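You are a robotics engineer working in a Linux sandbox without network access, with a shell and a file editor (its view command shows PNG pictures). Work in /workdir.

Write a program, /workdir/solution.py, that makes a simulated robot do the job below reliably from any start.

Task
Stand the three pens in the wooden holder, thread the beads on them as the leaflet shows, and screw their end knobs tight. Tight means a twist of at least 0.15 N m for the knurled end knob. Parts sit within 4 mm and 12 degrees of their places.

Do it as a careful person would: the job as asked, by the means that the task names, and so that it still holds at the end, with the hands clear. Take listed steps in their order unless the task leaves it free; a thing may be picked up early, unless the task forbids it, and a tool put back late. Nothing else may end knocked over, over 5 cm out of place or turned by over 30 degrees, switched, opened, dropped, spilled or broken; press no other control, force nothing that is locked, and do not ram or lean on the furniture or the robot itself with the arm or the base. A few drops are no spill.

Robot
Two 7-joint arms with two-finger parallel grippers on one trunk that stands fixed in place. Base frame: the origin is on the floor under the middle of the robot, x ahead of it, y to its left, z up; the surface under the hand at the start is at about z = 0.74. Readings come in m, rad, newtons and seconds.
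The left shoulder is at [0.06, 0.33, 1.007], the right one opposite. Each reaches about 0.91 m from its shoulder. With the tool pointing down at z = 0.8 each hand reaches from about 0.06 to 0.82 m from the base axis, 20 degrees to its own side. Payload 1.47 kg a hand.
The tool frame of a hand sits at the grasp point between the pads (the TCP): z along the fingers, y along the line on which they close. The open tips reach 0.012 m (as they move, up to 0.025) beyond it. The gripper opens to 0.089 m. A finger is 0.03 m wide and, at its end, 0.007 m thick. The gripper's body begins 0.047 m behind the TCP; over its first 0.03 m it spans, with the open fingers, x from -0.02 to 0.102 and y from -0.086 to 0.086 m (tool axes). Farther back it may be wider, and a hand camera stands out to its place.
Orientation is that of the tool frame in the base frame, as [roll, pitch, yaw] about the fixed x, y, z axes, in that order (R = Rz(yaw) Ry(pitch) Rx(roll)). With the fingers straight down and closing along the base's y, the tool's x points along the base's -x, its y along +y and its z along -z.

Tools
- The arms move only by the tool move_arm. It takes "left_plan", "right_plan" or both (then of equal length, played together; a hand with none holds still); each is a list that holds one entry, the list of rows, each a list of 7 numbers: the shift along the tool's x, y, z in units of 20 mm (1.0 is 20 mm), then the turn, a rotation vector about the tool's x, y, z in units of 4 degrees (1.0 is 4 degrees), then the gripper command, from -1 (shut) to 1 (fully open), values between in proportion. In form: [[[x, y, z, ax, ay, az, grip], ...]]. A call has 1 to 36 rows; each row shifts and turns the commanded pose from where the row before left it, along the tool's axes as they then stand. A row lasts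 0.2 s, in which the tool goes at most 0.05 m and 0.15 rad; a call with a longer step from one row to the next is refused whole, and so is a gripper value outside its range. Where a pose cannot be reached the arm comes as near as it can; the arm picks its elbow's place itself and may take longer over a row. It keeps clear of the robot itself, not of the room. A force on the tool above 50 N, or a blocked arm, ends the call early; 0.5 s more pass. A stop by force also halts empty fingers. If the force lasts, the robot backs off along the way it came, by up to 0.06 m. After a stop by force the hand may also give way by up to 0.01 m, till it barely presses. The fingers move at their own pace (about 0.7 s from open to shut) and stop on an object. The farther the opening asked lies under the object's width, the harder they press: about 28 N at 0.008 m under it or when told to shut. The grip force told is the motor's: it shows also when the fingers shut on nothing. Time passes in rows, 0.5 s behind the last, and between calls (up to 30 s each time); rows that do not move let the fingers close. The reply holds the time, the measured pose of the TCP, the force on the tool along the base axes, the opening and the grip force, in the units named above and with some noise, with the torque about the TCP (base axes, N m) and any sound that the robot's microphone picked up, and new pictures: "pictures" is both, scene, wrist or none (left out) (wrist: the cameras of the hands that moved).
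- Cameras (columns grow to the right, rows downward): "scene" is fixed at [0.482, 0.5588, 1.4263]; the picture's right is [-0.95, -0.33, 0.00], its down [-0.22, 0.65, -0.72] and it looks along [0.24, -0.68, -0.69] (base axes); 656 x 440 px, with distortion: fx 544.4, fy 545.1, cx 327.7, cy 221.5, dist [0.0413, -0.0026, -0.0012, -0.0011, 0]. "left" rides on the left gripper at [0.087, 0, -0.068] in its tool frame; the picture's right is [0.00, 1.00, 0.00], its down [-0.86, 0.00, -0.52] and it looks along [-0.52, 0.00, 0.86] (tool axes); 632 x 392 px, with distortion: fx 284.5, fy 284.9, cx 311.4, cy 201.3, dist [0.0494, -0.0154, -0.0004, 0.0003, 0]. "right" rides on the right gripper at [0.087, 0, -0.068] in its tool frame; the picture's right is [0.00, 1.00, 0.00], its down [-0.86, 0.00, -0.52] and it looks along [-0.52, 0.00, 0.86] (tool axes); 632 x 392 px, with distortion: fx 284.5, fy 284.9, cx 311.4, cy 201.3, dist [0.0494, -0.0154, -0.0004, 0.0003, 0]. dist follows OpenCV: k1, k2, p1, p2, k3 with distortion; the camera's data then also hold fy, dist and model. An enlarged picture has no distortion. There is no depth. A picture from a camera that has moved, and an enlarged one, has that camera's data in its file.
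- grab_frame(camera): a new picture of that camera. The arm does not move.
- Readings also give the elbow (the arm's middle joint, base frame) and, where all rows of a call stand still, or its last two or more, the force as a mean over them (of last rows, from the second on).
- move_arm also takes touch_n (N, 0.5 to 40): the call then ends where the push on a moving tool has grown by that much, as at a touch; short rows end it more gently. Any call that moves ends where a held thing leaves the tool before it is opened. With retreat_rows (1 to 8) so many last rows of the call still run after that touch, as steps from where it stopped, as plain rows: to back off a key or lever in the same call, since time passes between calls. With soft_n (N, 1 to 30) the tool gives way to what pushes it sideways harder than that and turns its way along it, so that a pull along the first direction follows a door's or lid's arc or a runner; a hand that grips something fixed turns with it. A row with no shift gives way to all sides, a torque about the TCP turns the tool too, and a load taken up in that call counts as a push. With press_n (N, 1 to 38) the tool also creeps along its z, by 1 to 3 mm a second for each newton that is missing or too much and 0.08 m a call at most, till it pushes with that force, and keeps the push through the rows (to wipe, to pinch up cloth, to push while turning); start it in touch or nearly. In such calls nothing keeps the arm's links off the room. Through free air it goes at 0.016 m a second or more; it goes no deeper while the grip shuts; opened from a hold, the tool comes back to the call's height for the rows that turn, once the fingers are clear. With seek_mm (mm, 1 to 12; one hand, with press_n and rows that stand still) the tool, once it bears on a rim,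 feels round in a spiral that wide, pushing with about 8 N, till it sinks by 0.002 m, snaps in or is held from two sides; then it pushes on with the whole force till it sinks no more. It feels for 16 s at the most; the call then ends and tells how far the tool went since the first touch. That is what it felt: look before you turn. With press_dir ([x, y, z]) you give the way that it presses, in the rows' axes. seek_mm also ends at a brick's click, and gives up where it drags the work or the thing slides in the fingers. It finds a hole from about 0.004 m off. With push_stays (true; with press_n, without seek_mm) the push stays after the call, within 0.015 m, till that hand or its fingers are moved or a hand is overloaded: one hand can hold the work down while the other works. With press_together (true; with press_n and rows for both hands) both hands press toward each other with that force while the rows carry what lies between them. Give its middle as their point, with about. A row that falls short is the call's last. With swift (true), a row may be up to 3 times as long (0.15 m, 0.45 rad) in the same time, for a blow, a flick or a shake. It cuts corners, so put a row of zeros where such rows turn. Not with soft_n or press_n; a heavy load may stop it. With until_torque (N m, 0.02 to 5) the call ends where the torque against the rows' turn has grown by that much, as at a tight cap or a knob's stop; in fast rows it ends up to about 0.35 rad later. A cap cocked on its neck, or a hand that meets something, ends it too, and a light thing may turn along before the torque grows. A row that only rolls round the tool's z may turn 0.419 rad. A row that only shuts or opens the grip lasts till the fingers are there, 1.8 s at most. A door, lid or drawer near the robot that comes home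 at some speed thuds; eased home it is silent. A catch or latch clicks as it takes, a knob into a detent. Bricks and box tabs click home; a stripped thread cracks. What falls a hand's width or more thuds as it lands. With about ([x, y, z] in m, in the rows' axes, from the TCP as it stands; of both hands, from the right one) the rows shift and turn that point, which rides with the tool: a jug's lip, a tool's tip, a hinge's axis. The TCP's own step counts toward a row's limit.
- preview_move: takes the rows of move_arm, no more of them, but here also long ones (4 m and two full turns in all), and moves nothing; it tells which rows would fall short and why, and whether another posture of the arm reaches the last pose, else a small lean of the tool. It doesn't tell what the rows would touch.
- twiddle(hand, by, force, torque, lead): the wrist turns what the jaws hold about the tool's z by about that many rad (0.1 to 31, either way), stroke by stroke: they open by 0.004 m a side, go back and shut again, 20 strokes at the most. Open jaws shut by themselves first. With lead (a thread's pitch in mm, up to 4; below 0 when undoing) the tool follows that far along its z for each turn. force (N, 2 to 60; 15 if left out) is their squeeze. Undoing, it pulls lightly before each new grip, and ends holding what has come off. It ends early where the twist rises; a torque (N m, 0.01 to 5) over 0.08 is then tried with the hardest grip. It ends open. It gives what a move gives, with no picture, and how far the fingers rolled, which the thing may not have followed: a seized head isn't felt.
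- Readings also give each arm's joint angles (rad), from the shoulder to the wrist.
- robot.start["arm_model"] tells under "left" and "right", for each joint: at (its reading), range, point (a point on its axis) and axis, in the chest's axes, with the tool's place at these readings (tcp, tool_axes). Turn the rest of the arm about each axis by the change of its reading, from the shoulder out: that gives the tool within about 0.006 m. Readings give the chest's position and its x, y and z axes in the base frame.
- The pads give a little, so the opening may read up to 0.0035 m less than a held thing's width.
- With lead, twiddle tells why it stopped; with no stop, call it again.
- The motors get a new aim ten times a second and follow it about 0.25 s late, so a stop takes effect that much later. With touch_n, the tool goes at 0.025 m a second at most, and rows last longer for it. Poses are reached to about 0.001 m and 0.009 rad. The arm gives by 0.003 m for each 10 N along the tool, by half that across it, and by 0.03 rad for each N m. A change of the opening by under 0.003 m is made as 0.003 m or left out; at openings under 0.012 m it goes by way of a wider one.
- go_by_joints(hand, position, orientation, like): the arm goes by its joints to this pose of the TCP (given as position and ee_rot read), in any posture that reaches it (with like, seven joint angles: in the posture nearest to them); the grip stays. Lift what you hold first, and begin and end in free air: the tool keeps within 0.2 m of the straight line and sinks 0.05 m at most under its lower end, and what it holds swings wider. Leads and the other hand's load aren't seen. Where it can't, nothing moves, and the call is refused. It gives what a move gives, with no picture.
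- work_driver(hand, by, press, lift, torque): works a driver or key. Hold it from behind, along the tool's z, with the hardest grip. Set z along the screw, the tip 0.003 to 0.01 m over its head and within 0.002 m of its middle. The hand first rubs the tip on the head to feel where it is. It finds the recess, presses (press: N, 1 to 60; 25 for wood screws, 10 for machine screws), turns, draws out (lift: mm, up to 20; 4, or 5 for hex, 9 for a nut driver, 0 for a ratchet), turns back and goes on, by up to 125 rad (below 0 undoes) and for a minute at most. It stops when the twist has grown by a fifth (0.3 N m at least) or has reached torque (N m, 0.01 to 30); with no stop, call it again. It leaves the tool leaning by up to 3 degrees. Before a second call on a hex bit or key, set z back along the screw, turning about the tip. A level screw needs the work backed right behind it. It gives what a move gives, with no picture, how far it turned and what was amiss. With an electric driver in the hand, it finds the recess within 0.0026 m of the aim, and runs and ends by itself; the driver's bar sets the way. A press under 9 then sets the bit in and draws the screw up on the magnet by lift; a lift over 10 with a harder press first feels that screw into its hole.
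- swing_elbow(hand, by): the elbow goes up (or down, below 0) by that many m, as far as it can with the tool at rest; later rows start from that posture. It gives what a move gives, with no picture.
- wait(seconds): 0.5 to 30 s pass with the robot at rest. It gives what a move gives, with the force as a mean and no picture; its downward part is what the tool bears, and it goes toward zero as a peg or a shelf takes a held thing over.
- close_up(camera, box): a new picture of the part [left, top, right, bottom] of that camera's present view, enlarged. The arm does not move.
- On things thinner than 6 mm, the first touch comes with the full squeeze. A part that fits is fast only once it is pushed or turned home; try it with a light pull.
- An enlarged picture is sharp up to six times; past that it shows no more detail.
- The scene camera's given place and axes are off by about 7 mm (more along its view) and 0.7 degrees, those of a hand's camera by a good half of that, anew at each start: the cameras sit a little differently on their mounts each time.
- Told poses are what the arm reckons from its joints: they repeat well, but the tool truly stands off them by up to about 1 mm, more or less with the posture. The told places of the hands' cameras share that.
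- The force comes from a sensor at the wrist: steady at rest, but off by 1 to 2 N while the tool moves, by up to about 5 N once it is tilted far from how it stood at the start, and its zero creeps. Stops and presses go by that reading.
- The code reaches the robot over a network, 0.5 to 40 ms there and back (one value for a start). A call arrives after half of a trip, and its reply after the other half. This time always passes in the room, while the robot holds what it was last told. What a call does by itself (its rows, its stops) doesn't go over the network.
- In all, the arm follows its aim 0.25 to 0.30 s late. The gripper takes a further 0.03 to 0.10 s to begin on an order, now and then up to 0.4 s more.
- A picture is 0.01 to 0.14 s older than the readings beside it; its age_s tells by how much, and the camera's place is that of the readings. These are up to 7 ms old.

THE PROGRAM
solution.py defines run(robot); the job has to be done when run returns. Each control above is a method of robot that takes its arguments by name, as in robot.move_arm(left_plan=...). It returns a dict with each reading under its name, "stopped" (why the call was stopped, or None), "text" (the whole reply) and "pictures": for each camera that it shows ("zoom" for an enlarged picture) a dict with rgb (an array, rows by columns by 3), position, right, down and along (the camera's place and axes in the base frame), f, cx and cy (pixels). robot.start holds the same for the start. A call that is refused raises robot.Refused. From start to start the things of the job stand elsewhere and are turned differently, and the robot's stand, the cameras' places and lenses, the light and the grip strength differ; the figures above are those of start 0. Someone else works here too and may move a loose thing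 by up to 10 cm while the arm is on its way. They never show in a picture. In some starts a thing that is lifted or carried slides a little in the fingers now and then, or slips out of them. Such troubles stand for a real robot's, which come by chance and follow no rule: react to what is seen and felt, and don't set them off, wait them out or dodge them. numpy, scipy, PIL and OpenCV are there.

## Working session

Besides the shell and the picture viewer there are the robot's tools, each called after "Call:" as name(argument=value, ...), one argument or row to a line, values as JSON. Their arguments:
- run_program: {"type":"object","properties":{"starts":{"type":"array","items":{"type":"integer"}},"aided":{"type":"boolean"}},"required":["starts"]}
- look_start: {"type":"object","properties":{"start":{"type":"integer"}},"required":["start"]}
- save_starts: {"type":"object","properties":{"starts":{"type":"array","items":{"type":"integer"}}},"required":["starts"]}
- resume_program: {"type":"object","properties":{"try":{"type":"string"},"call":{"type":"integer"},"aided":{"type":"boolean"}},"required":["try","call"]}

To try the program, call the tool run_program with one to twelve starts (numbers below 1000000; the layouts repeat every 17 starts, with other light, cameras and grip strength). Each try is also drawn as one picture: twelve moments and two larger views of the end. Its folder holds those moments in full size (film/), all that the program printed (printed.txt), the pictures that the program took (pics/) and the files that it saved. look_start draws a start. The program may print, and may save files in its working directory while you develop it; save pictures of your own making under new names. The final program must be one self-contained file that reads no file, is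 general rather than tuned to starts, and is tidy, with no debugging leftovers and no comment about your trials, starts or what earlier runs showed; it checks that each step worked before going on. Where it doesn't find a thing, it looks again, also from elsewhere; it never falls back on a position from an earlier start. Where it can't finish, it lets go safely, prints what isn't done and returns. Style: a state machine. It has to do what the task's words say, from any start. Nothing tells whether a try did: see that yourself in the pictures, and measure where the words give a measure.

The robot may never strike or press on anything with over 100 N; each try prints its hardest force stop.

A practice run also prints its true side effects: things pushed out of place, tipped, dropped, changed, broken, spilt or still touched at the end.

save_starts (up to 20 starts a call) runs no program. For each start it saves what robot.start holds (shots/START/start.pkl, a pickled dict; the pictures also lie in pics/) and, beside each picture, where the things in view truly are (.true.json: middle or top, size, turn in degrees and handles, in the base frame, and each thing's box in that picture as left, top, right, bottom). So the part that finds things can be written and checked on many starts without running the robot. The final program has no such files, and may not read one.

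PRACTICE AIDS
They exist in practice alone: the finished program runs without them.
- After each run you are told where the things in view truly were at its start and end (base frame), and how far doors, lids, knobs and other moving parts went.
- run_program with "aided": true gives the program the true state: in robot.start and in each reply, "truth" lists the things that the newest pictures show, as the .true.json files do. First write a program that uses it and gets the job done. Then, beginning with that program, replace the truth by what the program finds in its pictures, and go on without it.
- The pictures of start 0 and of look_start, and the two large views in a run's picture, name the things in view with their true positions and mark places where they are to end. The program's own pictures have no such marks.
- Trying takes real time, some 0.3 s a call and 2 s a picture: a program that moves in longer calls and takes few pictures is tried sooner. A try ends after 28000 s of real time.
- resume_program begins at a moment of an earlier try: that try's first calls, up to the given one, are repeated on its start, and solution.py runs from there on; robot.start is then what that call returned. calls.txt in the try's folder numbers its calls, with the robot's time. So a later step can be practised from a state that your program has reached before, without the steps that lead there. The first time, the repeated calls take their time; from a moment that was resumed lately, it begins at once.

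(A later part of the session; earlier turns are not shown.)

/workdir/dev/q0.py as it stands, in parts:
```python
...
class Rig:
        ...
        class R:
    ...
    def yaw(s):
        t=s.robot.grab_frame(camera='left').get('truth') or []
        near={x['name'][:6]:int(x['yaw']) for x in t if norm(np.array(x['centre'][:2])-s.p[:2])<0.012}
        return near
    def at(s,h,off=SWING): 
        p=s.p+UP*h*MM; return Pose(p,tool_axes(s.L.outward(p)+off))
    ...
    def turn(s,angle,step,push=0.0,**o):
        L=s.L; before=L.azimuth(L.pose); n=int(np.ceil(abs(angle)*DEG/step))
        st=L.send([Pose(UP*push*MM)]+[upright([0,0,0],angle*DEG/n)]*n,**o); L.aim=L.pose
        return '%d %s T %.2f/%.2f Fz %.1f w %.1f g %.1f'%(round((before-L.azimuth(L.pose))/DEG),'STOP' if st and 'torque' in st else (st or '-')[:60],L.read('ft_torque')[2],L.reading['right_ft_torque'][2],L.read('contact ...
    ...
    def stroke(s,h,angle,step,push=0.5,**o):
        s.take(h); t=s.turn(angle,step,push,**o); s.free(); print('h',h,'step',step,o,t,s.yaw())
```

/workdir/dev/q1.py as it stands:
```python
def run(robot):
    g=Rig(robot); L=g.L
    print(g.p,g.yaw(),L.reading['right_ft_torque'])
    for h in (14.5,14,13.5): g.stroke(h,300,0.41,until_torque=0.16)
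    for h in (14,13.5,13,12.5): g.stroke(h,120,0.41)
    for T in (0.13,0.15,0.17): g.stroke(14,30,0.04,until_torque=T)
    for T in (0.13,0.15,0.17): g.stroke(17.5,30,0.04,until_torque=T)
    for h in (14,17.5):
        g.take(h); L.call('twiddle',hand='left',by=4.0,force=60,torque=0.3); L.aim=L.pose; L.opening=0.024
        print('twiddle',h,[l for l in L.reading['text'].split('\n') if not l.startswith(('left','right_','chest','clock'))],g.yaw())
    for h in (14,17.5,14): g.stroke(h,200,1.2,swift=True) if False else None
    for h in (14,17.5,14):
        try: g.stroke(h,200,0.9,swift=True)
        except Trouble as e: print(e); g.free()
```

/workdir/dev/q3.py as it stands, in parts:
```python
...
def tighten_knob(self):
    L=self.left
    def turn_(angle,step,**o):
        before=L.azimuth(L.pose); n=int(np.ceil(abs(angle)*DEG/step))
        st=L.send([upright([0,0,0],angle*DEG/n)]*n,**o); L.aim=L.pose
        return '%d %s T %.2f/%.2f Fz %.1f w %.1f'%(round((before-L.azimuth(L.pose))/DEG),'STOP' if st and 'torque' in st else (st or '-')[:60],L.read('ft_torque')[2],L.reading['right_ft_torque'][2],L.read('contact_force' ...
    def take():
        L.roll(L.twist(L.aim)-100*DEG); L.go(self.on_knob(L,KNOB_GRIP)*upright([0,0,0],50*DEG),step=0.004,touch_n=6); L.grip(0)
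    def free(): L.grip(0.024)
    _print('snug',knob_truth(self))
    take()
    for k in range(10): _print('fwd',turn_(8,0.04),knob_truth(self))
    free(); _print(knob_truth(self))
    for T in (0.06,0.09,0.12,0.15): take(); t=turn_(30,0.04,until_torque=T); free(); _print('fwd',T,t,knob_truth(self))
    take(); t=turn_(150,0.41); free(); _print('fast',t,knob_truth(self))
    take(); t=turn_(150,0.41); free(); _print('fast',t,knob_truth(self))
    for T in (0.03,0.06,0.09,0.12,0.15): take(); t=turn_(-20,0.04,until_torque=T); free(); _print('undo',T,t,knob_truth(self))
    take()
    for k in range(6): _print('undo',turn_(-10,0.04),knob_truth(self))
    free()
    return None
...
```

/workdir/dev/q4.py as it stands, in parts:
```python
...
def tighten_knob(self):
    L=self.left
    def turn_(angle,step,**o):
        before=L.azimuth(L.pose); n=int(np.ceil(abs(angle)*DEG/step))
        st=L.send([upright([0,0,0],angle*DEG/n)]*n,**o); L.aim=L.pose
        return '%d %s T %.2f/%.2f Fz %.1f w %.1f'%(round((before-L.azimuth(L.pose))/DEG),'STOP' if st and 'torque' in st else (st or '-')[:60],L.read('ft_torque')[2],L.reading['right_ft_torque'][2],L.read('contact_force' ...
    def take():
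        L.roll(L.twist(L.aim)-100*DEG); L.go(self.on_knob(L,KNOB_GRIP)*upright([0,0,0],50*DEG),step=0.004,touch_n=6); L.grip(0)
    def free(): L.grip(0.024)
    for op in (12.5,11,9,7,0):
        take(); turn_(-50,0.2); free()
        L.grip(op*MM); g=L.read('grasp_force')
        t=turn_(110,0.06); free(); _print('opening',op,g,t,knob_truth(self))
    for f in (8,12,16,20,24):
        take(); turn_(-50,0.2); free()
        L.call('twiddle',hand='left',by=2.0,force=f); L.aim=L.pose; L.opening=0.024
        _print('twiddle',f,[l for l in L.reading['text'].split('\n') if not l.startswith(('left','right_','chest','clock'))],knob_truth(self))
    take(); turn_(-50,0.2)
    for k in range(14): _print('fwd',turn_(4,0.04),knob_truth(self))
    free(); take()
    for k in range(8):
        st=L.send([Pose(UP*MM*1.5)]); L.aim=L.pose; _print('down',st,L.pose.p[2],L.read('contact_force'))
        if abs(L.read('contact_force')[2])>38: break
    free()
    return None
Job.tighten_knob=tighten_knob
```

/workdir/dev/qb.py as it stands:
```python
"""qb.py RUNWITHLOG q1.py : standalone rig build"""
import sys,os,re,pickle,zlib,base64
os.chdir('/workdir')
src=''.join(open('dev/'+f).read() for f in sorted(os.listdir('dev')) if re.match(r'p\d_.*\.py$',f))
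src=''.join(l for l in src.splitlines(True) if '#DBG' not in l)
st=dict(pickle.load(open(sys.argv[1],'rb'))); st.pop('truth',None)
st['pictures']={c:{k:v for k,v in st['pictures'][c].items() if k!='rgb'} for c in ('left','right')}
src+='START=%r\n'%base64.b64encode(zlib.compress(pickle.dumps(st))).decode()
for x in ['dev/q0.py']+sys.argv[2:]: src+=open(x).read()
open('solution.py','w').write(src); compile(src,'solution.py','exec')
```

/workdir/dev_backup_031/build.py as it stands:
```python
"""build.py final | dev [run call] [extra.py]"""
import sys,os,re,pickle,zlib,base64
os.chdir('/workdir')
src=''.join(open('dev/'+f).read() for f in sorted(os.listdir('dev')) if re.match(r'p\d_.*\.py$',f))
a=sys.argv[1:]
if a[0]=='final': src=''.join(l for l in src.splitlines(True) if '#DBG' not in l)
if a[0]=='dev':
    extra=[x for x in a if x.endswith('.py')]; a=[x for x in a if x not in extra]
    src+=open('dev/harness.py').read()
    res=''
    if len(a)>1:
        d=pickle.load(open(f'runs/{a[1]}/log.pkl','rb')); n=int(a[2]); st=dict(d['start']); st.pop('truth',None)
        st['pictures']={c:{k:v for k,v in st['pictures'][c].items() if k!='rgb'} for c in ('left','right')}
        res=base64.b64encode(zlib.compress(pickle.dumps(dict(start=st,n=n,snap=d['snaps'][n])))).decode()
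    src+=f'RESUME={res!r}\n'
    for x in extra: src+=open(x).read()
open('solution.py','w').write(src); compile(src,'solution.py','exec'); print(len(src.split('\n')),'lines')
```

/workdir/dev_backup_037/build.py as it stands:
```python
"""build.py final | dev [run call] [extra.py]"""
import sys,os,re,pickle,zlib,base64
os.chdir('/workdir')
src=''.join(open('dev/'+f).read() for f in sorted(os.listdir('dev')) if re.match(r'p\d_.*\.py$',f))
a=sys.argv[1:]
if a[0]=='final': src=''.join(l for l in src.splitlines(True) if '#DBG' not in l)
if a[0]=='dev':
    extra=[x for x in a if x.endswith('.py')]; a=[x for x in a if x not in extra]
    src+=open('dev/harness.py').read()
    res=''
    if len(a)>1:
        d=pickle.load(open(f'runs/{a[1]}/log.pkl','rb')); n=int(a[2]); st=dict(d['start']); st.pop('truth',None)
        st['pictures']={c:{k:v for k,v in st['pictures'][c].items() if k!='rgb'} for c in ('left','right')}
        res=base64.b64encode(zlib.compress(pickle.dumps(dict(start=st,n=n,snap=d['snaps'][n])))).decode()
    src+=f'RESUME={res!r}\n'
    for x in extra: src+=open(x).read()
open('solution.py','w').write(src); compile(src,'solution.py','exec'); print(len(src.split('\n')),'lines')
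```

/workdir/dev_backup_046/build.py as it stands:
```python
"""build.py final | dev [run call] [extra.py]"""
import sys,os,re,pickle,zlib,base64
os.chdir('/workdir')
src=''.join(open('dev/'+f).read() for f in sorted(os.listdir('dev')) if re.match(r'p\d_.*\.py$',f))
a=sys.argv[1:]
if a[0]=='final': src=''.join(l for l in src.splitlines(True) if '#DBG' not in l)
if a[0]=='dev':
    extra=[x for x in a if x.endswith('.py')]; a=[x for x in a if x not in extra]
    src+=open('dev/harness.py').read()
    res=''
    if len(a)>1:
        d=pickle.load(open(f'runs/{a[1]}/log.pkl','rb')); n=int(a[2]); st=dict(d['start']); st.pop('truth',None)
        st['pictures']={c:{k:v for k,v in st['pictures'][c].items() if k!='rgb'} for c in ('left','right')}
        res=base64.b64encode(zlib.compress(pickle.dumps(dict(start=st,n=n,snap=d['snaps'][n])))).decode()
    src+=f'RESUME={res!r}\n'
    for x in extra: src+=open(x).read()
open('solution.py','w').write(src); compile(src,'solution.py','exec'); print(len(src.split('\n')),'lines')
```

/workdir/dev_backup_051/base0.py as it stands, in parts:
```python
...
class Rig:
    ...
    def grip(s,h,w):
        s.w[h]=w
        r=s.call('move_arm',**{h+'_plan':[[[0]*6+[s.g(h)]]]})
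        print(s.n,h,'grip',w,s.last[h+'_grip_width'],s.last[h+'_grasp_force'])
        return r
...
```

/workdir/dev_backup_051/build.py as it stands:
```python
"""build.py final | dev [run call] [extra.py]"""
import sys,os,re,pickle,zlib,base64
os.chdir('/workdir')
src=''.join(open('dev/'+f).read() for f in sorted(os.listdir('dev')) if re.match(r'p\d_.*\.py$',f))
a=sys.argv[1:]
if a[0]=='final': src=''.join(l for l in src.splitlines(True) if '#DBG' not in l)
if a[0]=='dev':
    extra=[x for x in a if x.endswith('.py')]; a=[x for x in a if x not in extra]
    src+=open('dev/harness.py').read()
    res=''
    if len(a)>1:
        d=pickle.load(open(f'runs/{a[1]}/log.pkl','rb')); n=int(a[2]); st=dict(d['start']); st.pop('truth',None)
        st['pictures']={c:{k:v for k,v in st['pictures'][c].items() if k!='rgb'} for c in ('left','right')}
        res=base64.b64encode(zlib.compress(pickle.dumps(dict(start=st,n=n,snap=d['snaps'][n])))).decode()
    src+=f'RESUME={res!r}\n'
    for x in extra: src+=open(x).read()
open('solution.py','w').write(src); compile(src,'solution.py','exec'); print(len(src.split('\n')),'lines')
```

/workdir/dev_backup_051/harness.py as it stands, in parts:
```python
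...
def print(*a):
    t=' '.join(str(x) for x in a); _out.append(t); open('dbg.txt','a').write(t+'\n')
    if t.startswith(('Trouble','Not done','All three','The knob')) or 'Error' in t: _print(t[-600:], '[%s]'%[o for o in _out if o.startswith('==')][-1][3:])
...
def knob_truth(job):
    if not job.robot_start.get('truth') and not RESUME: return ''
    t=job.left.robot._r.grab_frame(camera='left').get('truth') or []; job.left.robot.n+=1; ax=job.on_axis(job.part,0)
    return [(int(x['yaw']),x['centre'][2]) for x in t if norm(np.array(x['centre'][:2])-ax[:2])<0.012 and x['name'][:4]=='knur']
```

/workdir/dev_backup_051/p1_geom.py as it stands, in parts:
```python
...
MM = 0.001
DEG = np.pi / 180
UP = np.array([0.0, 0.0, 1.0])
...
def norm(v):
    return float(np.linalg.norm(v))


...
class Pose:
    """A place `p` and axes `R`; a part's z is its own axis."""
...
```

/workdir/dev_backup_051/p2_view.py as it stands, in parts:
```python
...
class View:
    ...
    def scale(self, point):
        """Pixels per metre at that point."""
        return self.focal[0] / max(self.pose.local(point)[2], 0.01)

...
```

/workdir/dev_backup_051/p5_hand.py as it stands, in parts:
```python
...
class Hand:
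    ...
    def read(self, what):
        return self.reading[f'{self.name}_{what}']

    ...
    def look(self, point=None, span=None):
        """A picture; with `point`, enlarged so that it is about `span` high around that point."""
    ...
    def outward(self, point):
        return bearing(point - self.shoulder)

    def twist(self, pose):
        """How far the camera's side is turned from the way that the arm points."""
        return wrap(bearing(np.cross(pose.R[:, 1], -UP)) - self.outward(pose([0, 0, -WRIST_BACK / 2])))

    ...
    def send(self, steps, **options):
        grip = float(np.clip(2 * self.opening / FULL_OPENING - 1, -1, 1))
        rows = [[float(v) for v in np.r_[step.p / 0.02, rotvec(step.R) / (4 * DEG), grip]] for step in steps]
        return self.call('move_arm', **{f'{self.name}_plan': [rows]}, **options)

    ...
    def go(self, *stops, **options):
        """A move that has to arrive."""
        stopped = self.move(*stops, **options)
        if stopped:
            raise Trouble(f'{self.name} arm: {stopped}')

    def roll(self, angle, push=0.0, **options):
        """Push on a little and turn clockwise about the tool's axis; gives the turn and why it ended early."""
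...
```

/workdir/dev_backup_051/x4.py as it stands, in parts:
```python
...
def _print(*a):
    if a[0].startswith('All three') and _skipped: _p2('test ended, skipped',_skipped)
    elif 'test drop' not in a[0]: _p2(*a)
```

```bash
cd /workdir && grep -h "stroke" runs/030*/dbg.txt runs/031*/dbg.txt runs/038*/dbg.txt | grep " 0.09 " | grep grew | awk '{print $6, $NF, $(NF-1)}' | tr '\n' ';'; echo; for r in 038_start12 031_start25; do grep "stroke\|depth" runs/$r/dbg.txt | sed 's/): the torque grew by the amount/STOP/' | cut -c1-150; done; grep -h "depth" runs/054_start4/dbg.txt
```

```text
37.7 0.888)] [(123,;37.4 0.888)] [(138,;37.6 0.888)] [(148,;37.5 0.888)] [(126,;37.5 0.888)] [(131,;37.5 0.888)] [(134,;37.8 0.888)] [(110,;37.4 0.888)] [(-155,;37.3 0.888)] [(143,;37.8 0.888)] [(112,;37.5 0.888)] [(132,;37.2 0.888)] [(137,;37.7 0.888)] [(119,;37.6 0.888)] [(126,;37.4 0.888)] [(137,;37.7 0.888)] [(122,;37.7 0.888)] [(118,;37.2 0.888)] [(149,;37.8 0.888)] [(109,;37.4 0.888)] [(134,;37.3 0.888)] [(134,;37.7 0.888)] [(108,;37.7 0.888)] [(111,;37.4 0.888)] [(136,;37.5 0.888)] [(120,;37.7 0.888)] [(116,;37.6 0.888)] [(124,;37.4 0.888)] [(132,;37.7 0.888)] [(-166,;37.5 0.888)] [(-151,;37.5 0.888)] [(135,;37.7 0.888)] [(141,;37.4 0.888)] [(-143,;37.4 0.888)] [(155,;37.7 0.888)] [(128,;37.5 0.888)] [(157,;37.4 0.888)] [(153,;37.7 0.888)] [(134,;37.3 0.888)] [(-143,;37.4 0.888)] [(138,;37.6 0.888)] [(130,;37.4 0.888)] [(148,;37.3 0.888)] [(148,;37.8 0.888)] [(-172,;37.6 0.888)] [(-149,;37.4 0.888)] [(133,;37.8 0.888)] [(29,;37.3 0.888)] [(-85,;
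   depth 1.65 [ 0.83  -0.487 -1.645]
   stroke 20.2 0.09 turned 300 8.4 None w 0.0134 0.0134 z 19.4 -0.01 [0.2, 0.3, -0.3] 27.5 [(-81, 0.891)]
   stroke 19.8 0.09 turned 300 13.6 None w 0.0134 0.0134 z 18.7 -0.01 [0.3, 0.8, -0.4] 28.1 [(-20, 0.89)]
   stroke 19.4 0.09 turned 300 18.8 None w 0.0141 0.0134 z 18.4 -0.02 [0.3, 0.3, -0.4] 27.6 [(40, 0.89)]
   stroke 19.0 0.09 turned 300 24.1 None w 0.0141 0.0141 z 18.1 -0.01 [2.1, 0.6, -0.6] 28.3 [(100, 0.889)]
   stroke 18.6 0.09 turned 300 29.3 None w 0.0134 0.0134 z 17.8 -0.02 [1.3, 0.3, -0.1] 27.8 [(161, 0.889)]
   stroke 18.2 0.09 turned 300 34.6 None w 0.0134 0.0134 z 17.2 -0.01 [0.7, 0.3, -0.4] 27.8 [(-139, 0.888)]
   stroke 17.8 0.09 turned 185 37.8 STOP w 0.0141 0.0134 z 16.9 -0.12 [0.8, -0.1, -0.3] 27.7 [(29, 0.888)]
   stroke 14.5 0.16 turned 252 42.2 STOP w 0.0134 0.0134 z 14.3 -0.05 [0.5, -0.2, -0.2] 28.1 [(-117, 0.888)]
   stroke 14.0 0.16 turned 207 45.8 STOP w 0.0134 0.0134 z 14.0 -0.08 [0.1, -0.2, -0.2] 28.2 [(109, 0.887)]
   stroke 13.5 0.16 turned 24 46.2 : the torque grew by the amount  w 0.0134 0.0134 z 14.1 -0.09 [0.4, -0.5, -0.2] 27.7 [(117, 0.887)]
   stroke 17.5 0.16 turned 300 51.5 None w 0.0134 0.0134 z 17.5 0.05 [0.7, 0.2, 0.0] 27.8 [(116, 0.888)]
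   stroke 17.5 0.16 turned 14 51.7 : the torque grew by the amount  w 0.0134 0.0134 z 17.5 -0.1 [0.3, 0.0, 0.0] 27.7 [(117, 0.888)]
   depth 2.29 [-0.012  0.113 -2.295]
   stroke 20.2 0.09 turned 300 8.4 None w 0.0134 0.0134 z 19.4 -0.01 [0.4, 0.7, -0.4] 27.8 [(132, 0.891)]
   stroke 19.8 0.09 turned 300 13.6 None w 0.0134 0.0134 z 18.7 -0.01 [0.8, 1.9, -0.2] 27.5 [(-167, 0.89)]
   stroke 19.4 0.09 turned 300 18.8 None w 0.0141 0.0134 z 18.6 -0.01 [0.4, 0.4, -0.1] 27.8 [(-107, 0.89)]
   stroke 19.0 0.09 turned 300 24.1 None w 0.0134 0.0134 z 18.0 0.0 [0.4, 2.0, 0.0] 27.4 [(-47, 0.889)]
   stroke 18.6 0.09 turned 300 29.3 None w 0.0134 0.0134 z 17.9 -0.01 [0.3, 1.3, -0.4] 28.1 [(14, 0.889)]
   stroke 18.2 0.09 turned 300 34.6 None w 0.0141 0.0141 z 17.3 -0.01 [0.4, 2.3, -0.2] 27.9 [(74, 0.888)]
   stroke 17.8 0.09 turned 158 37.3 : the torque grew by the amount  w 0.0134 0.0134 z 17.3 -0.08 [-0.1, 0.4, -0.5] 28.1 [(-85, 0.888)]
   stroke 14.5 0.16 turned 195 40.7 STOP w 0.0134 0.0134 z 14.1 -0.06 [0.4, 0.3, -0.4] 28.2 [(104, 0.888)]
   stroke 14.0 0.16 turned 189 44.0 STOP w 0.0134 0.0134 z 14.0 -0.09 [0.6, 0.0, -0.5] 28.2 [(-7, 0.887)]
   stroke 13.5 0.16 turned 45 44.8 : the torque grew by the amount  w 0.0134 0.0134 z 14.0 -0.07 [0.4, 0.2, 0.2] 27.9 [(-20, 0.887)]
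   stroke 17.5 0.16 turned 300 50.0 None w 0.0134 0.0141 z 17.0 0.1 [-0.2, -0.2, -0.4] 28.0 [(-21, 0.888)]
   stroke 17.5 0.16 turned 6 50.1 : the torque grew by the amount  w 0.0134 0.0134 z 17.1 -0.12 [0.1, -0.2, -0.6] 28.4 [(-20, 0.888)]
   depth 1.9 [ 0.41  -0.587 -1.902]
   stroke 20.2 0.09 turned 300 8.4 None w 0.014 0.014 z 19.9 -0.02 [1.2, 1.7, -0.2] 27.9 [(69, 0.891)]
   stroke 19.8 0.09 turned 300 13.6 None w 0.0136 0.0136 z 19.2 -0.01 [2.6, 1.1, -0.2] 27.4 [(129, 0.891)]
   stroke 19.4 0.09 turned 300 18.8 None w 0.0136 0.0136 z 19.1 -0.01 [1.5, 1.8, -0.1] 28.5 [(-171, 0.89)]
   stroke 19.0 0.09 turned 300 24.1 None w 0.0136 0.014 z 18.2 -0.01 [1.6, 1.7, -0.3] 27.7 [(-111, 0.89)]
   stroke 18.6 0.09 turned 300 29.3 None w 0.0136 0.0136 z 18.3 -0.02 [1.3, 1.0, 0.0] 27.6 [(-51, 0.889)]
   stroke 18.2 0.09 turned 300 34.6 None w 0.0136 0.0136 z 17.9 -0.01 [1.4, 1.5, -0.2] 28.0 [(9, 0.888)]
   stroke 17.8 0.09 turned 179 37.7 STOP w 0.014 0.014 z 17.5 -0.1 [-0.8, -0.1, 0.1] 28.6 [(-166, 0.888)]
   stroke 14.5 0.16 turned 300 42.9 None w 0.014 0.0136 z 14.2 0.04 [-0.4, -0.3, -0.2] 27.8 [(-67, 0.887)]
   stroke 14.0 0.16 turned 75 44.2 : the torque grew by the amount  w 0.0136 0.0136 z 14.2 -0.07 [0.8, -0.5, 0.4] 27.9 [(-84, 0.887)]
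   stroke 13.5 0.16 turned 23 44.6 : the torque grew by the amount  w 0.0136 0.0136 z 14.0 -0.1 [0.0, -0.7, 0.1] 28.1 [(-78, 0.887)]
   stroke 17.5 0.16 turned 17 44.9 : the torque grew by the amount  w 0.0136 0.0136 z 17.1 -0.11 [-0.4, -0.4, -0.6] 27.6 [(-78, 0.888)]
   depth 1.72 [ 0.049 -0.686 -1.724]
   stroke 20.2 0.09 turned 300 8.4 None w 0.014 0.014 z 18.9 -0.01 [2.0, 1.0, -0.4] 27.9 [(75, 0.891)]
   stroke 19.8 0.09 turned 300 13.6 None w 0.0136 0.0136 z 18.5 -0.01 [1.9, 1.6, -0.2] 27.6 [(134, 0.891)]
   stroke 19.4 0.09 turned 300 18.8 None w 0.0136 0.0136 z 18.7 -0.01 [2.0, 1.1, -0.2] 27.4 [(-165, 0.89)]
   stroke 19.0 0.09 turned 300 24.1 None w 0.014 0.0136 z 17.8 -0.01 [1.3, 1.6, -0.1] 27.6 [(-106, 0.889)]
   stroke 18.6 0.09 turned 300 29.3 None w 0.0136 0.0136 z 17.7 -0.02 [1.5, 1.7, -0.4] 27.6 [(-46, 0.889)]
   stroke 18.2 0.09 turned 300 34.6 None w 0.0136 0.0136 z 17.3 -0.03 [1.5, 1.4, 0.2] 27.5 [(14, 0.888)]
   stroke 17.8 0.09 turned 167 37.5 : the torque grew by the amount  w 0.014 0.014 z 16.9 -0.09 [0.4, 0.5, -0.3] 28.2 [(-151, 0.888)]
   stroke 14.5 0.16 turned 26 37.9 : the torque grew by the amount  w 0.0136 0.0136 z 14.6 -0.05 [-0.4, -0.5, 0.8] 27.4 [(-155, 0.888)]
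   stroke 14.0 0.16 turned 300 43.2 None w 0.0136 0.0136 z 14.4 0.05 [-0.4, -0.1, 3.1] 27.9 [(-54, 0.887)]
   stroke 13.5 0.16 turned 168 46.1 STOP w 0.0136 0.0136 z 14.1 -0.09 [-0.1, -0.2, 1.2] 27.5 [(-71, 0.887)]
   stroke 17.5 0.16 turned 11 46.3 : the torque grew by the amount  w 0.0136 0.0136 z 17.0 -0.1 [0.1, -0.5, -0.1] 28.3 [(-71, 0.888)]
   depth 1.3 [-0.066 -0.484 -1.302]
   stroke 20.2 0.09 turned 300 8.4 None w 0.0136 0.0136 z 19.8 0.0 [1.2, 1.9, 0.0] 27.8 [(0, 0.891)]
   stroke 19.8 0.09 turned 300 13.6 None w 0.014 0.014 z 19.8 -0.01 [0.9, 1.5, -0.1] 27.9 [(60, 0.891)]
   stroke 19.4 0.09 turned 300 18.8 None w 0.014 0.0136 z 19.2 0.0 [1.6, 1.4, -0.2] 28.2 [(121, 0.89)]
   stroke 19.0 0.09 turned 300 24.1 None w 0.0136 0.0136 z 19.1 0.0 [1.4, 1.3, 0.0] 27.9 [(-179, 0.89)]
   stroke 18.6 0.09 turned 300 29.3 None w 0.014 0.014 z 18.6 0.0 [1.5, 2.5, 0.0] 27.7 [(-119, 0.889)]
   stroke 18.2 0.09 turned 300 34.6 None w 0.0136 0.0136 z 18.4 0.0 [2.4, 1.1, -0.2] 27.9 [(-59, 0.889)]
   stroke 17.8 0.09 turned 167 37.5 : the torque grew by the amount  w 0.0136 0.0136 z 17.9 -0.09 [-0.3, 0.5, 0.1] 27.7 [(135, 0.888)]
   stroke 14.5 0.16 turned 300 42.7 None w 0.0136 0.0136 z 14.4 0.05 [0.7, 2.3, 1.3] 27.8 [(-133, 0.888)]
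   stroke 14.0 0.16 turned 106 44.6 : the torque grew by the amount  w 0.014 0.0136 z 13.9 -0.06 [0.0, 0.2, 0.8] 28.1 [(-152, 0.887)]
   stroke 13.5 0.16 turned 155 47.3 : the torque grew by the amount  w 0.014 0.0136 z 14.0 -0.08 [0.1, 0.4, 0.6] 28.1 [(-153, 0.887)]
   stroke 17.5 0.16 turned 14 47.5 : the torque grew by the amount  w 0.014 0.014 z 17.3 -0.1 [0.0, -0.6, -0.2] 27.8 [(-153, 0.888)]
margins {'left elbow': (0.471, 117, 'stand_pen'), 'left': (0.03, 'q7', 200, 'stand_pen'), 'right elbow': (0.493, 1, 'survey/park'), 'right': (0.17, 'q
   depth 1.82 [ 0.035  0.19  -1.815]
```

```bash
cd /workdir && python - <<'EOF'
s=open('/workdir/dev/q3.py').read()
a=s.index("    _print('snug'"); b=s.index("    return None\nJob.tighten")
open('/workdir/dev/q4.py','w').write(s[:a]+'''    take(); t=turn_(60,0.2); free(); _print('plain',t,knob_truth(self))
    for pull in (-3,1.5,3,4.5):
        take(); L.send([Pose(-UP*MM*pull)]*1+[Pose([0,0,0])]); L.aim=L.pose; f=L.read('contact_force')
        for k in range(3): t=turn_(60,0.2); _print('pull',pull,f,t,knob_truth(self))
        free(); _print('  free',knob_truth(self))
    take(); t=turn_(-40,0.1); free(); _print('undo',t,knob_truth(self))
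'''+s[b:])
EOF
python dev/build.py dev 054_start4 162 dev/q4.py
```

```text
2229 lines
```

Call:
resume_program(
  try="054_start4",
  call=162,
  aided=true,
)

```text
start 4: the program ran to its end; ended at 317 s after 61 calls; force stops 0; side effects: beading pen pink is still touched; picture: runs/056_start4/film.png
truly, at the start (base frame, m): wooden pen holder middle [0.662, 0.021, 0.761], turned 88.0 degrees; pink bead pen middle [0.65, 0.226, 0.758], turned -2.0 degrees; white round bead middle [0.637, -0.208, 0.752], turned -89.0 degrees; red flower bead middle [0.575, -0.118, 0.752], turned -89.0 degrees; yellow round bead middle [0.697, -0.253, 0.752], turned -89.0 degrees; teal bead pen middle [0.648, 0.17, 0.758], turned -2.0 degrees; orange round bead middle [0.577, -0.255, 0.752], turned -89.0 degrees; white flower bead middle [0.696, -0.162, 0.752], turned -89.0 degrees; blue round bead middle [0.635, -0.116, 0.752], turned -89.0 degrees; purple bead pen middle [0.652, 0.282, 0.758], turned -2.0 degrees; green round bead middle [0.576, -0.163, 0.752], turned -89.0 degrees; yellow flower bead middle [0.637, -0.255, 0.752], turned -89.0 degrees; pink round bead middle [0.695, -0.115, 0.752], turned -89.0 degrees; knurled end knob middle [0.55, 0.286, 0.752], turned 88.0 degrees; knurled end knob middle [0.548, 0.23, 0.752], turned 88.0 degrees; knurled end knob middle [0.546, 0.174, 0.752], turned 88.0 degrees
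truly, at the end (base frame, m): wooden pen holder middle [0.415, 0.019, 0.761], turned 17.0 degrees; pink bead pen middle [0.361, 0.002, 0.816], turned -104.0 degrees; white round bead middle [0.637, -0.208, 0.752], turned -89.0 degrees; red flower bead middle [0.575, -0.118, 0.752], turned -89.0 degrees; yellow round bead middle [0.697, -0.253, 0.752], turned -89.0 degrees; teal bead pen middle [0.648, 0.17, 0.758], turned 9.0 degrees; orange round bead middle [0.577, -0.255, 0.752], turned -89.0 degrees; white flower bead middle [0.696, -0.162, 0.752], turned -89.0 degrees; blue round bead middle [0.635, -0.116, 0.752], turned -89.0 degrees; purple bead pen middle [0.652, 0.282, 0.758], turned 9.0 degrees; green round bead middle [0.576, -0.163, 0.752], turned -89.0 degrees; yellow flower bead middle [0.637, -0.255, 0.752], turned -89.0 degrees; pink round bead middle [0.695, -0.115, 0.752], turned -89.0 degrees; knurled end knob middle [0.361, 0.002, 0.888], turned 161.0 degrees; knurled end knob middle [0.548, 0.23, 0.752], turned 88.0 degrees; knurled end knob middle [0.546, 0.174, 0.752], turned 88.0 degrees
plain 60 - T 0.11/-0.28 Fz 0.1 w 13.7 [(122, 0.888)]
pull -3 [-0.8, 1.0, 5.9] 59 - T 0.12/-0.31 Fz 4.0 w 13.9 [(121, 0.888)]
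pull -3 [-0.8, 1.0, 5.9] 60 - T 0.12/-0.31 Fz 2.6 w 13.7 [(121, 0.888)]
pull -3 [-0.8, 1.0, 5.9] 60 - T 0.11/-0.33 Fz -0.3 w 13.9 [(121, 0.888)]
  free [(122, 0.888)]
pull 1.5 [1.3, -0.5, -1.9] 60 - T 0.10/-0.33 Fz -1.9 w 13.9 [(121, 0.888)]
pull 1.5 [1.3, -0.5, -1.9] 60 - T 0.12/-0.30 Fz -0.1 w 13.7 [(121, 0.888)]
pull 1.5 [1.3, -0.5, -1.9] 60 - T 0.11/-0.31 Fz -0.5 w 13.9 [(121, 0.888)]
  free [(122, 0.888)]
pull 3 [1.6, 0.6, -4.0] 60 - T 0.08/-0.25 Fz -3.6 w 13.9 [(121, 0.889)]
pull 3 [1.6, 0.6, -4.0] 60 - T 0.11/-0.30 Fz -1.6 w 13.7 [(121, 0.888)]
pull 3 [1.6, 0.6, -4.0] 60 - T 0.13/-0.32 Fz -1.7 w 13.9 [(121, 0.888)]
  free [(121, 0.888)]
pull 4.5 [1.9, 0.3, -6.3] 60 - T 0.10/-0.29 Fz -4.8 w 13.9 [(121, 0.89)]
pull 4.5 [1.9, 0.3, -6.3] 60 - T 0.11/-0.29 Fz -2.8 w 13.7 [(121, 0.889)]
pull 4.5 [1.9, 0.3, -6.3] 60 - T 0.12/-0.30 Fz -2.8 w 13.9 [(121, 0.888)]
  free [(121, 0.888)]
undo -40 - T -0.01/-0.17 Fz -0.1 w 13.9 [(161, 0.888)]
```

```bash
cd /workdir && grep -hi "sound" runs/03*/dbg.txt | sed 's/call [0-9]*//' | sort | uniq -c | head; cat > dev/q2.py <<'EOF'
def run(robot):
    g=Rig(robot); L=g.L
    def wide(h,angle,step,**o):
        L.grip(0.034); L.roll(L.twist(L.aim)-60*DEG); L.go(g.at(h,60*DEG),step=0.004,touch_n=6); L.grip(0)
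        t=g.turn(angle,step,0.0,**o); L.grip(0.034); L.go(g.at(17.5,L.twist(L.aim)),step=0.004); print('WIDE h',h,'step',step,o,t,g.yaw())
    print(g.yaw())
    wide(4.5,-30,0.1)
    g.stroke(17.5,100,0.2)
    g.stroke(14,130,0.2)
    g.stroke(17.5,60,0.2)
    wide(4.5,-40,0.1); wide(4.5,40,0.1)
    wide(-11,-40,0.1,until_torque=0.6); wide(-11,40,0.1,until_torque=0.6)
    g.stroke(14,300,0.41); g.stroke(14,100,0.41)
    wide(4.5,-40,0.1); wide(4.5,40,0.1)
    wide(-11,40,0.1,until_torque=0.6); wide(-11,-40,0.1,until_torque=0.6)
EOF
python dev/qb.py shots/4/start.pkl dev/q2.py
```

```text
(no output)
```

Call:
resume_program(
  try="051_start3013",
  call=451,
  aided=true,
)

```text
start 3013: the program ran to its end; ended at 752 s after 104 calls; force stops 0; side effects: beading pen pink is still touched; picture: runs/057_start3013/film.png
truly, at the start (base frame, m): wooden pen holder middle [0.662, 0.021, 0.761], turned 88.0 degrees; pink bead pen middle [0.65, 0.226, 0.758], turned -2.0 degrees; white round bead middle [0.637, -0.208, 0.752], turned -89.0 degrees; red flower bead middle [0.575, -0.118, 0.752], turned -89.0 degrees; yellow round bead middle [0.697, -0.253, 0.752], turned -89.0 degrees; teal bead pen middle [0.648, 0.17, 0.758], turned -2.0 degrees; orange round bead middle [0.577, -0.255, 0.752], turned -89.0 degrees; white flower bead middle [0.696, -0.162, 0.752], turned -89.0 degrees; blue round bead middle [0.635, -0.116, 0.752], turned -89.0 degrees; purple bead pen middle [0.652, 0.282, 0.758], turned -2.0 degrees; green round bead middle [0.576, -0.163, 0.752], turned -89.0 degrees; yellow flower bead middle [0.637, -0.255, 0.752], turned -89.0 degrees; pink round bead middle [0.695, -0.115, 0.752], turned -89.0 degrees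; knurled end knob middle [0.55, 0.286, 0.752], turned 88.0 degrees; knurled end knob middle [0.548, 0.23, 0.752], turned 88.0 degrees; knurled end knob middle [0.546, 0.174, 0.752], turned 88.0 degrees
truly, at the end (base frame, m): wooden pen holder middle [0.413, 0.019, 0.761], turned 16.0 degrees; pink bead pen middle [0.359, 0.003, 0.816], turned -101.0 degrees; white round bead middle [0.359, 0.004, 0.84], turned -38.0 degrees; red flower bead middle [0.359, 0.003, 0.856], turned -119.0 degrees; yellow round bead middle [0.359, 0.004, 0.872], turned 9.0 degrees; teal bead pen middle [0.414, 0.019, 0.816], turned -104.0 degrees; orange round bead middle [0.415, 0.019, 0.84], turned -77.0 degrees; white flower bead middle [0.415, 0.019, 0.856], turned -73.0 degrees; blue round bead middle [0.415, 0.019, 0.872], turned -173.0 degrees; purple bead pen middle [0.467, 0.035, 0.816], turned -104.0 degrees; green round bead middle [0.466, 0.035, 0.84], turned -82.0 degrees; yellow flower bead middle [0.467, 0.036, 0.856], turned -73.0 degrees; pink round bead middle [0.466, 0.037, 0.872], turned -157.0 degrees; knurled end knob middle [0.359, 0.004, 0.888], turned 106.0 degrees; knurled end knob middle [0.548, 0.23, 0.752], turned 88.0 degrees; knurled end knob middle [0.546, 0.174, 0.752], turned 88.0 degrees
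{'pink b': -103, 'white ': -51, 'red fl': -129, 'yellow': -24, 'knurle': 30}
WIDE h 4.5 step 0.1 {} -30 - T -0.06/-0.10 Fz 0.6 w 18.8 g 27.9 {'pink b': -103, 'white ': -46, 'red fl': -121, 'yellow': 6, 'knurle': 42}
h 17.5 step 0.2 {} 100 - T 0.09/-0.21 Fz 1.0 w 13.7 g 27.1 {'pink b': -103, 'white ': -46, 'red fl': -122, 'yellow': 5, 'knurle': -2}
h 14 step 0.2 {} 130 - T 0.03/-0.15 Fz 0.9 w 13.7 g 27.2 {'pink b': -103, 'white ': -47, 'red fl': -125, 'yellow': 1, 'knurle': -122}
h 17.5 step 0.2 {} 60 - T 0.08/-0.19 Fz 0.4 w 13.7 g 28.2 {'pink b': -103, 'white ': -47, 'red fl': -125, 'yellow': 0, 'knurle': -123}
WIDE h 4.5 step 0.1 {} -40 - T -0.08/-0.09 Fz 0.8 w 18.8 g 27.9 {'pink b': -102, 'white ': -22, 'red fl': -92, 'yellow': 40, 'knurle': -84}
WIDE h 4.5 step 0.1 {} 40 - T 0.08/-0.22 Fz 1.1 w 18.8 g 28.0 {'pink b': -103, 'white ': -39, 'red fl': -117, 'yellow': 11, 'knurle': -112}
WIDE h -11 step 0.1 {'until_torque': 0.6} -40 - T -0.24/0.07 Fz 0.6 w 22.4 g 28.2 {'pink b': -100, 'white ': -35, 'red fl': -112, 'yellow': 16, 'knurle': -108}
WIDE h -11 step 0.1 {'until_torque': 0.6} 39 - T 0.17/-0.33 Fz 0.7 w 22.4 g 28.1 {'pink b': -106, 'white ': -42, 'red fl': -120, 'yellow': 8, 'knurle': -114}
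h 14 step 0.41 {} 300 - T 0.08/-0.24 Fz 4.0 w 13.7 g 28.2 {'pink b': -105, 'white ': -42, 'red fl': -123, 'yellow': 5, 'knurle': 100}
h 14 step 0.41 {} 100 - T 0.10/-0.25 Fz 3.1 w 13.7 g 28.1 {'pink b': -105, 'white ': -42, 'red fl': -123, 'yellow': 5, 'knurle': 100}
WIDE h 4.5 step 0.1 {} -40 - T -0.11/0.00 Fz 0.6 w 18.8 g 27.8 {'pink b': -102, 'white ': -38, 'red fl': -114, 'yellow': 14, 'knurle': 109}
WIDE h 4.5 step 0.1 {} 40 - T 0.09/-0.21 Fz 0.7 w 18.8 g 27.3 {'pink b': -105, 'white ': -41, 'red fl': -122, 'yellow': 6, 'knurle': 102}
WIDE h -11 step 0.1 {'until_torque': 0.6} 40 - T 0.07/-0.20 Fz 0.9 w 22.8 g 27.6 {'pink b': -106, 'white ': -44, 'red fl': -125, 'yellow': 3, 'knurle': 101}
WIDE h -11 step 0.1 {'until_torque': 0.6} -39 - T -0.26/0.11 Fz 0.8 w 22.8 g 27.5 {'pink b': -101, 'white ': -38, 'red fl': -119, 'yellow': 9, 'knurle': 106}
```

```bash
cd /workdir && cat > dev/q2.py <<'EOF'
def run(robot):
    g=Rig(robot); L=g.L; k=[0]
    def shot(tag):
        v=g.R.look(g.p-UP*0.024,0.085); cv2.imwrite('s%02d_%s.png'%(k[0],tag),v.rgb[...,::-1]); k[0]+=1
        print(tag,round(v.scale(g.p)*MM,2),'L',L.read('contact_force'),'R',L.reading['right_contact_force'],g.yaw())
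    face=106*DEG-L.outward(g.p)      # twist at which the fingers stand left and right of the stack
    def at(h,more=0): return g.at(h,face+more*DEG)
    def go(h,more=0,op=0.024):
        L.grip(op); L.roll(L.twist(L.aim)-face-more*DEG); L.go(at(h,more),step=0.004,touch_n=6)
    go(17.5); shot('snug')
    L.grip(0); shot('high')
    go(14); L.grip(0); shot('deep')
    print(g.turn(180,0.2)); shot('deep180')
    go(17.5); shot('free180')
    go(4.5,0,0.034); L.grip(0); shot('bead')
    go(-11,0,0.034); L.grip(0); shot('flower')
    go(17.5,0,0.034); go(14); L.grip(0); print(g.turn(180,0.2)); shot('deep360')
    go(17.5); shot('free360')
EOF
python dev/qb.py shots/4/start.pkl dev/q2.py
```

```text
(no output)
```

Call:
resume_program(
  try="051_start3013",
  call=451,
  aided=true,
)

```text
start 3013: the program ran to its end; ended at 658 s after 45 calls; force stops 0; side effects: beading pen pink is still touched; picture: runs/058_start3013/film.png
truly, at the start (base frame, m): wooden pen holder middle [0.662, 0.021, 0.761], turned 88.0 degrees; pink bead pen middle [0.65, 0.226, 0.758], turned -2.0 degrees; white round bead middle [0.637, -0.208, 0.752], turned -89.0 degrees; red flower bead middle [0.575, -0.118, 0.752], turned -89.0 degrees; yellow round bead middle [0.697, -0.253, 0.752], turned -89.0 degrees; teal bead pen middle [0.648, 0.17, 0.758], turned -2.0 degrees; orange round bead middle [0.577, -0.255, 0.752], turned -89.0 degrees; white flower bead middle [0.696, -0.162, 0.752], turned -89.0 degrees; blue round bead middle [0.635, -0.116, 0.752], turned -89.0 degrees; purple bead pen middle [0.652, 0.282, 0.758], turned -2.0 degrees; green round bead middle [0.576, -0.163, 0.752], turned -89.0 degrees; yellow flower bead middle [0.637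, -0.255, 0.752], turned -89.0 degrees; pink round bead middle [0.695, -0.115, 0.752], turned -89.0 degrees; knurled end knob middle [0.55, 0.286, 0.752], turned 88.0 degrees; knurled end knob middle [0.548, 0.23, 0.752], turned 88.0 degrees; knurled end knob middle [0.546, 0.174, 0.752], turned 88.0 degrees
truly, at the end (base frame, m): wooden pen holder middle [0.413, 0.019, 0.761], turned 16.0 degrees; pink bead pen middle [0.359, 0.003, 0.816], turned -103.0 degrees; white round bead middle [0.359, 0.003, 0.84], turned -52.0 degrees; red flower bead middle [0.359, 0.003, 0.856], turned -138.0 degrees; yellow round bead middle [0.359, 0.003, 0.872], turned -33.0 degrees; teal bead pen middle [0.413, 0.018, 0.816], turned -104.0 degrees; orange round bead middle [0.414, 0.018, 0.84], turned -77.0 degrees; white flower bead middle [0.414, 0.018, 0.856], turned -74.0 degrees; blue round bead middle [0.414, 0.018, 0.872], turned -173.0 degrees; purple bead pen middle [0.466, 0.035, 0.816], turned -104.0 degrees; green round bead middle [0.466, 0.036, 0.84], turned -82.0 degrees; yellow flower bead middle [0.466, 0.036, 0.856], turned -74.0 degrees; pink round bead middle [0.466, 0.037, 0.872], turned -157.0 degrees; knurled end knob middle [0.359, 0.002, 0.888], turned 102.0 degrees; knurled end knob middle [0.548, 0.23, 0.752], turned 88.0 degrees; knurled end knob middle [0.546, 0.174, 0.752], turned 88.0 degrees
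snug 5.65 L [0.0, 0.2, 0.7] R [-0.7, 0.4, -0.7] {'pink b': -103, 'white ': -51, 'red fl': -129, 'yellow': -24, 'knurle': 30}
high 5.65 L [0.2, 0.4, 0.4] R [-1.2, 0.1, -0.4] {'pink b': -103, 'white ': -51, 'red fl': -129, 'yellow': -24, 'knurle': 30}
deep 5.65 L [0.4, 0.3, 0.7] R [-1.1, 0.2, -0.6] {'pink b': -103, 'white ': -51, 'red fl': -129, 'yellow': -24, 'knurle': 30}
180 - T 0.03/-0.15 Fz 1.3 w 13.7 g 28.2
deep180 5.75 L [1.2, -3.0, 1.3] R [-1.9, 3.1, -0.1] {'pink b': -103, 'white ': -52, 'red fl': -133, 'yellow': -29, 'knurle': -138}
free180 5.66 L [-0.2, -0.5, 0.7] R [-0.8, 0.1, -0.6] {'pink b': -103, 'white ': -52, 'red fl': -133, 'yellow': -29, 'knurle': -138}
bead 5.65 L [-0.3, 0.3, 0.9] R [-0.5, 0.3, -0.6] {'pink b': -103, 'white ': -52, 'red fl': -133, 'yellow': -29, 'knurle': -138}
flower 5.65 L [1.1, 1.0, 1.0] R [-1.7, 0.0, -0.6] {'pink b': -103, 'white ': -52, 'red fl': -133, 'yellow': -29, 'knurle': -138}
180 - T 0.07/-0.23 Fz 0.6 w 13.7 g 28.1
deep360 5.73 L [-0.1, -1.9, 0.6] R [-1.9, 2.8, -0.3] {'pink b': -103, 'white ': -53, 'red fl': -138, 'yellow': -34, 'knurle': 101}
free360 5.66 L [0.0, 0.1, 0.7] R [-1.5, 1.2, -0.6] {'pink b': -103, 'white ': -52, 'red fl': -138, 'yellow': -33, 'knurle': 102}
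```

```bash
cd /workdir && ls runs/058_start3013; python - <<'EOF'
import cv2,glob,numpy as np
fs=sorted(glob.glob('/workdir/runs/058_start3013/s0*.png'))
ims=[cv2.imread(f)[:,230:410] for f in fs]
ims=[cv2.putText(cv2.resize(i,None,fx=2,fy=2,interpolation=cv2.INTER_CUBIC),f.split('/')[-1][4:-4],(5,25),0,0.9,(255,255,255),2) for i,f in zip(ims,fs)]
cv2.imwrite('/workdir/v/a.png',np.hstack([ims[i] for i in (0,2,3,4,8)]))
EOF
```

```text
calls.txt
film
film.png
pics
printed.txt
s00_snug.png
s01_high.png
s02_deep.png
s03_deep180.png
s04_free180.png
s05_bead.png
s06_flower.png
s07_deep360.png
s08_free360.png
solution.py
```

View /workdir/v/a.png

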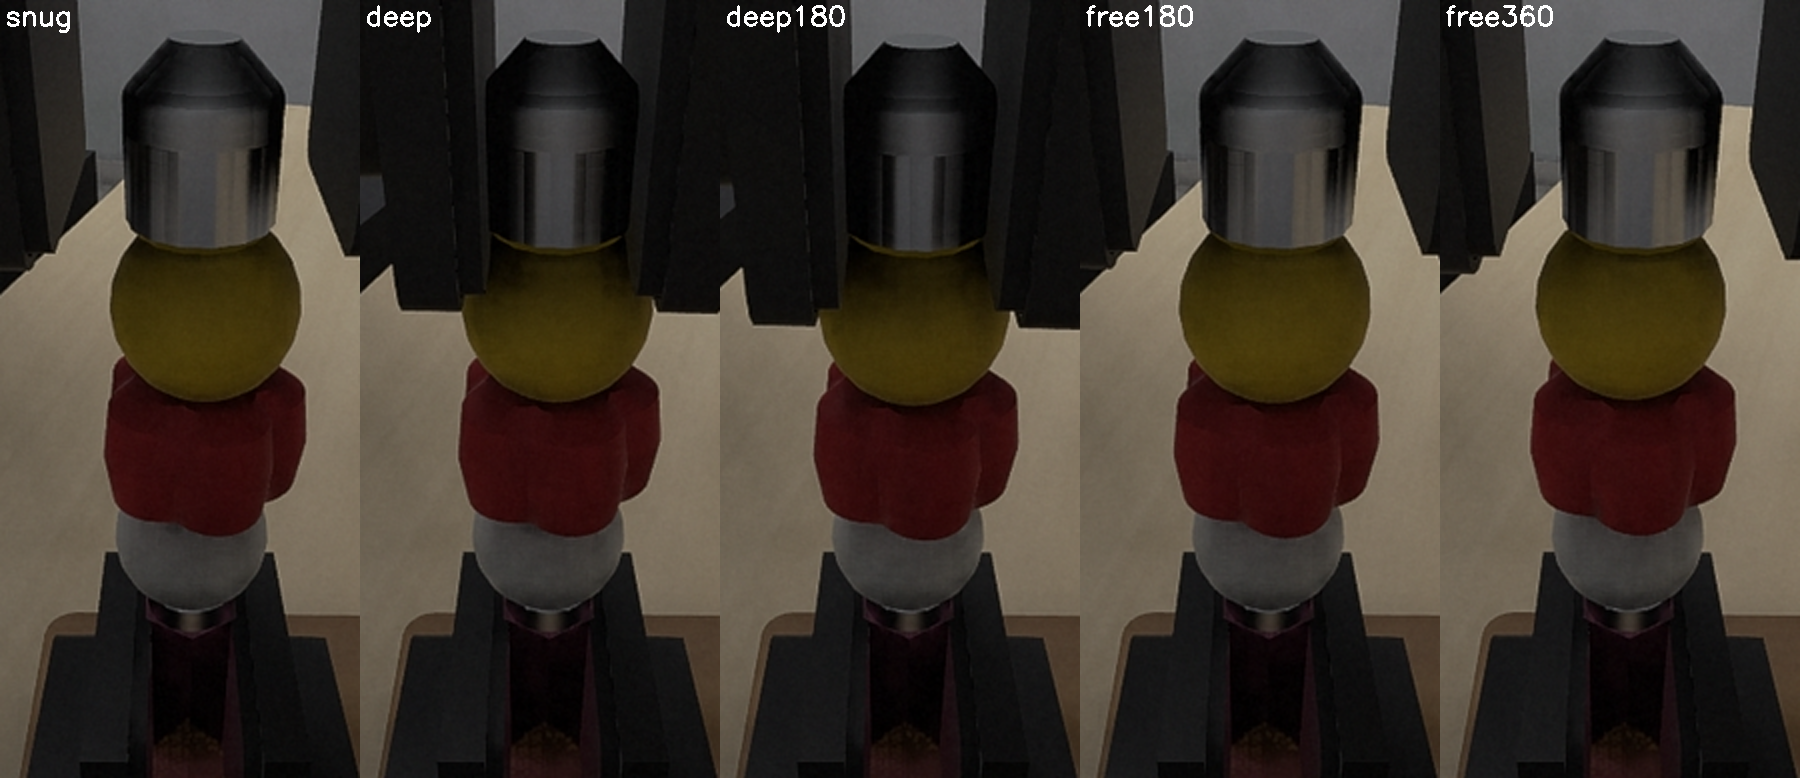

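```bash
cd /workdir && python - <<'EOF'
import cv2,glob,numpy as np
fs=sorted(glob.glob('/workdir/runs/058_start3013/s0*.png'))
def edge(im,x0,x1,y0,y1):
    p=cv2.GaussianBlur(im.astype(float),(0,0),0.8)[y0:y1,x0:x1].mean(1)
    d=np.linalg.norm(p[2:]-p[:-2],axis=1); i=d[1:-1].argmax()+1
    a,b,c=d[i-1:i+2]; return y0+1+i+0.5*(a-c)/(a-2*b+c)
for f in fs:
    im=cv2.imread(f)[:,230:410]
    e=[edge(im,97,106,17,28),edge(im,96,104,117,131),edge(im,98,106,194,208),edge(im,106,114,260,274),edge(im,92,99,298,311)]
    print(f.split('/')[-1][4:-4].ljust(8),np.round(e,2))
EOF
```

```text
snug     [ 21.8  123.54 200.37 267.81 304.16]
high     [ 21.83 123.44 200.35 267.75 304.18]
deep     [ 21.91 123.67 200.47 267.72 304.28]
deep180  [ 23.91 125.17 202.02 269.01 304.33]
free180  [ 21.91 123.74 200.79 267.86 304.4 ]
bead     [ 23.86 125.17 202.   269.01 304.26]
flower   [ 23.05 124.64 201.34 268.34 304.37]
deep360  [ 25.03 126.05 200.69 267.2  303.98]
free360  [ 21.88 123.54 198.87 265.76 304.05]
```

```bash
cd /workdir && cat > dev/q2.py <<'EOF'
def run(robot):
    g=Rig(robot); L=g.L
    g.stroke(17.5,100,0.41)
    g.stroke(17.5,-60,0.41,0); g.stroke(17.5,-60,0.41,0,until_torque=0.09)
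    g.stroke(17.5,200,0.41,until_torque=0.09)
    for h in (14.5,14,13.5): g.stroke(h,300,0.41)
    g.stroke(17.5,-60,0.41,0); g.stroke(17.5,-60,0.41,0,until_torque=0.09)
    for k in range(3): g.stroke(17.5,300,0.41,until_torque=0.15)
    for h,push in ((29.5,5),(29.5,7),(28.5,5),(28.5,7)):
        for T in (0.15,0.17,0.19):
            g.take(h); w=L.width; L.send([Pose(UP*push*MM/2)]*2); L.aim=L.pose; a=(round(w/MM,1),round(L.width/MM,1),L.read('contact_force')[2])
            t=g.turn(40,0.08,0.0,until_torque=T); L.send([Pose(-UP*push*MM/2)]*2); L.aim=L.pose; g.free(); print('cone',h,push,T,a,t)
            if 'STOP' not in t: break
    print(g.yaw())
EOF
python dev/qb.py shots/4/start.pkl dev/q2.py
```

```text
(no output)
```

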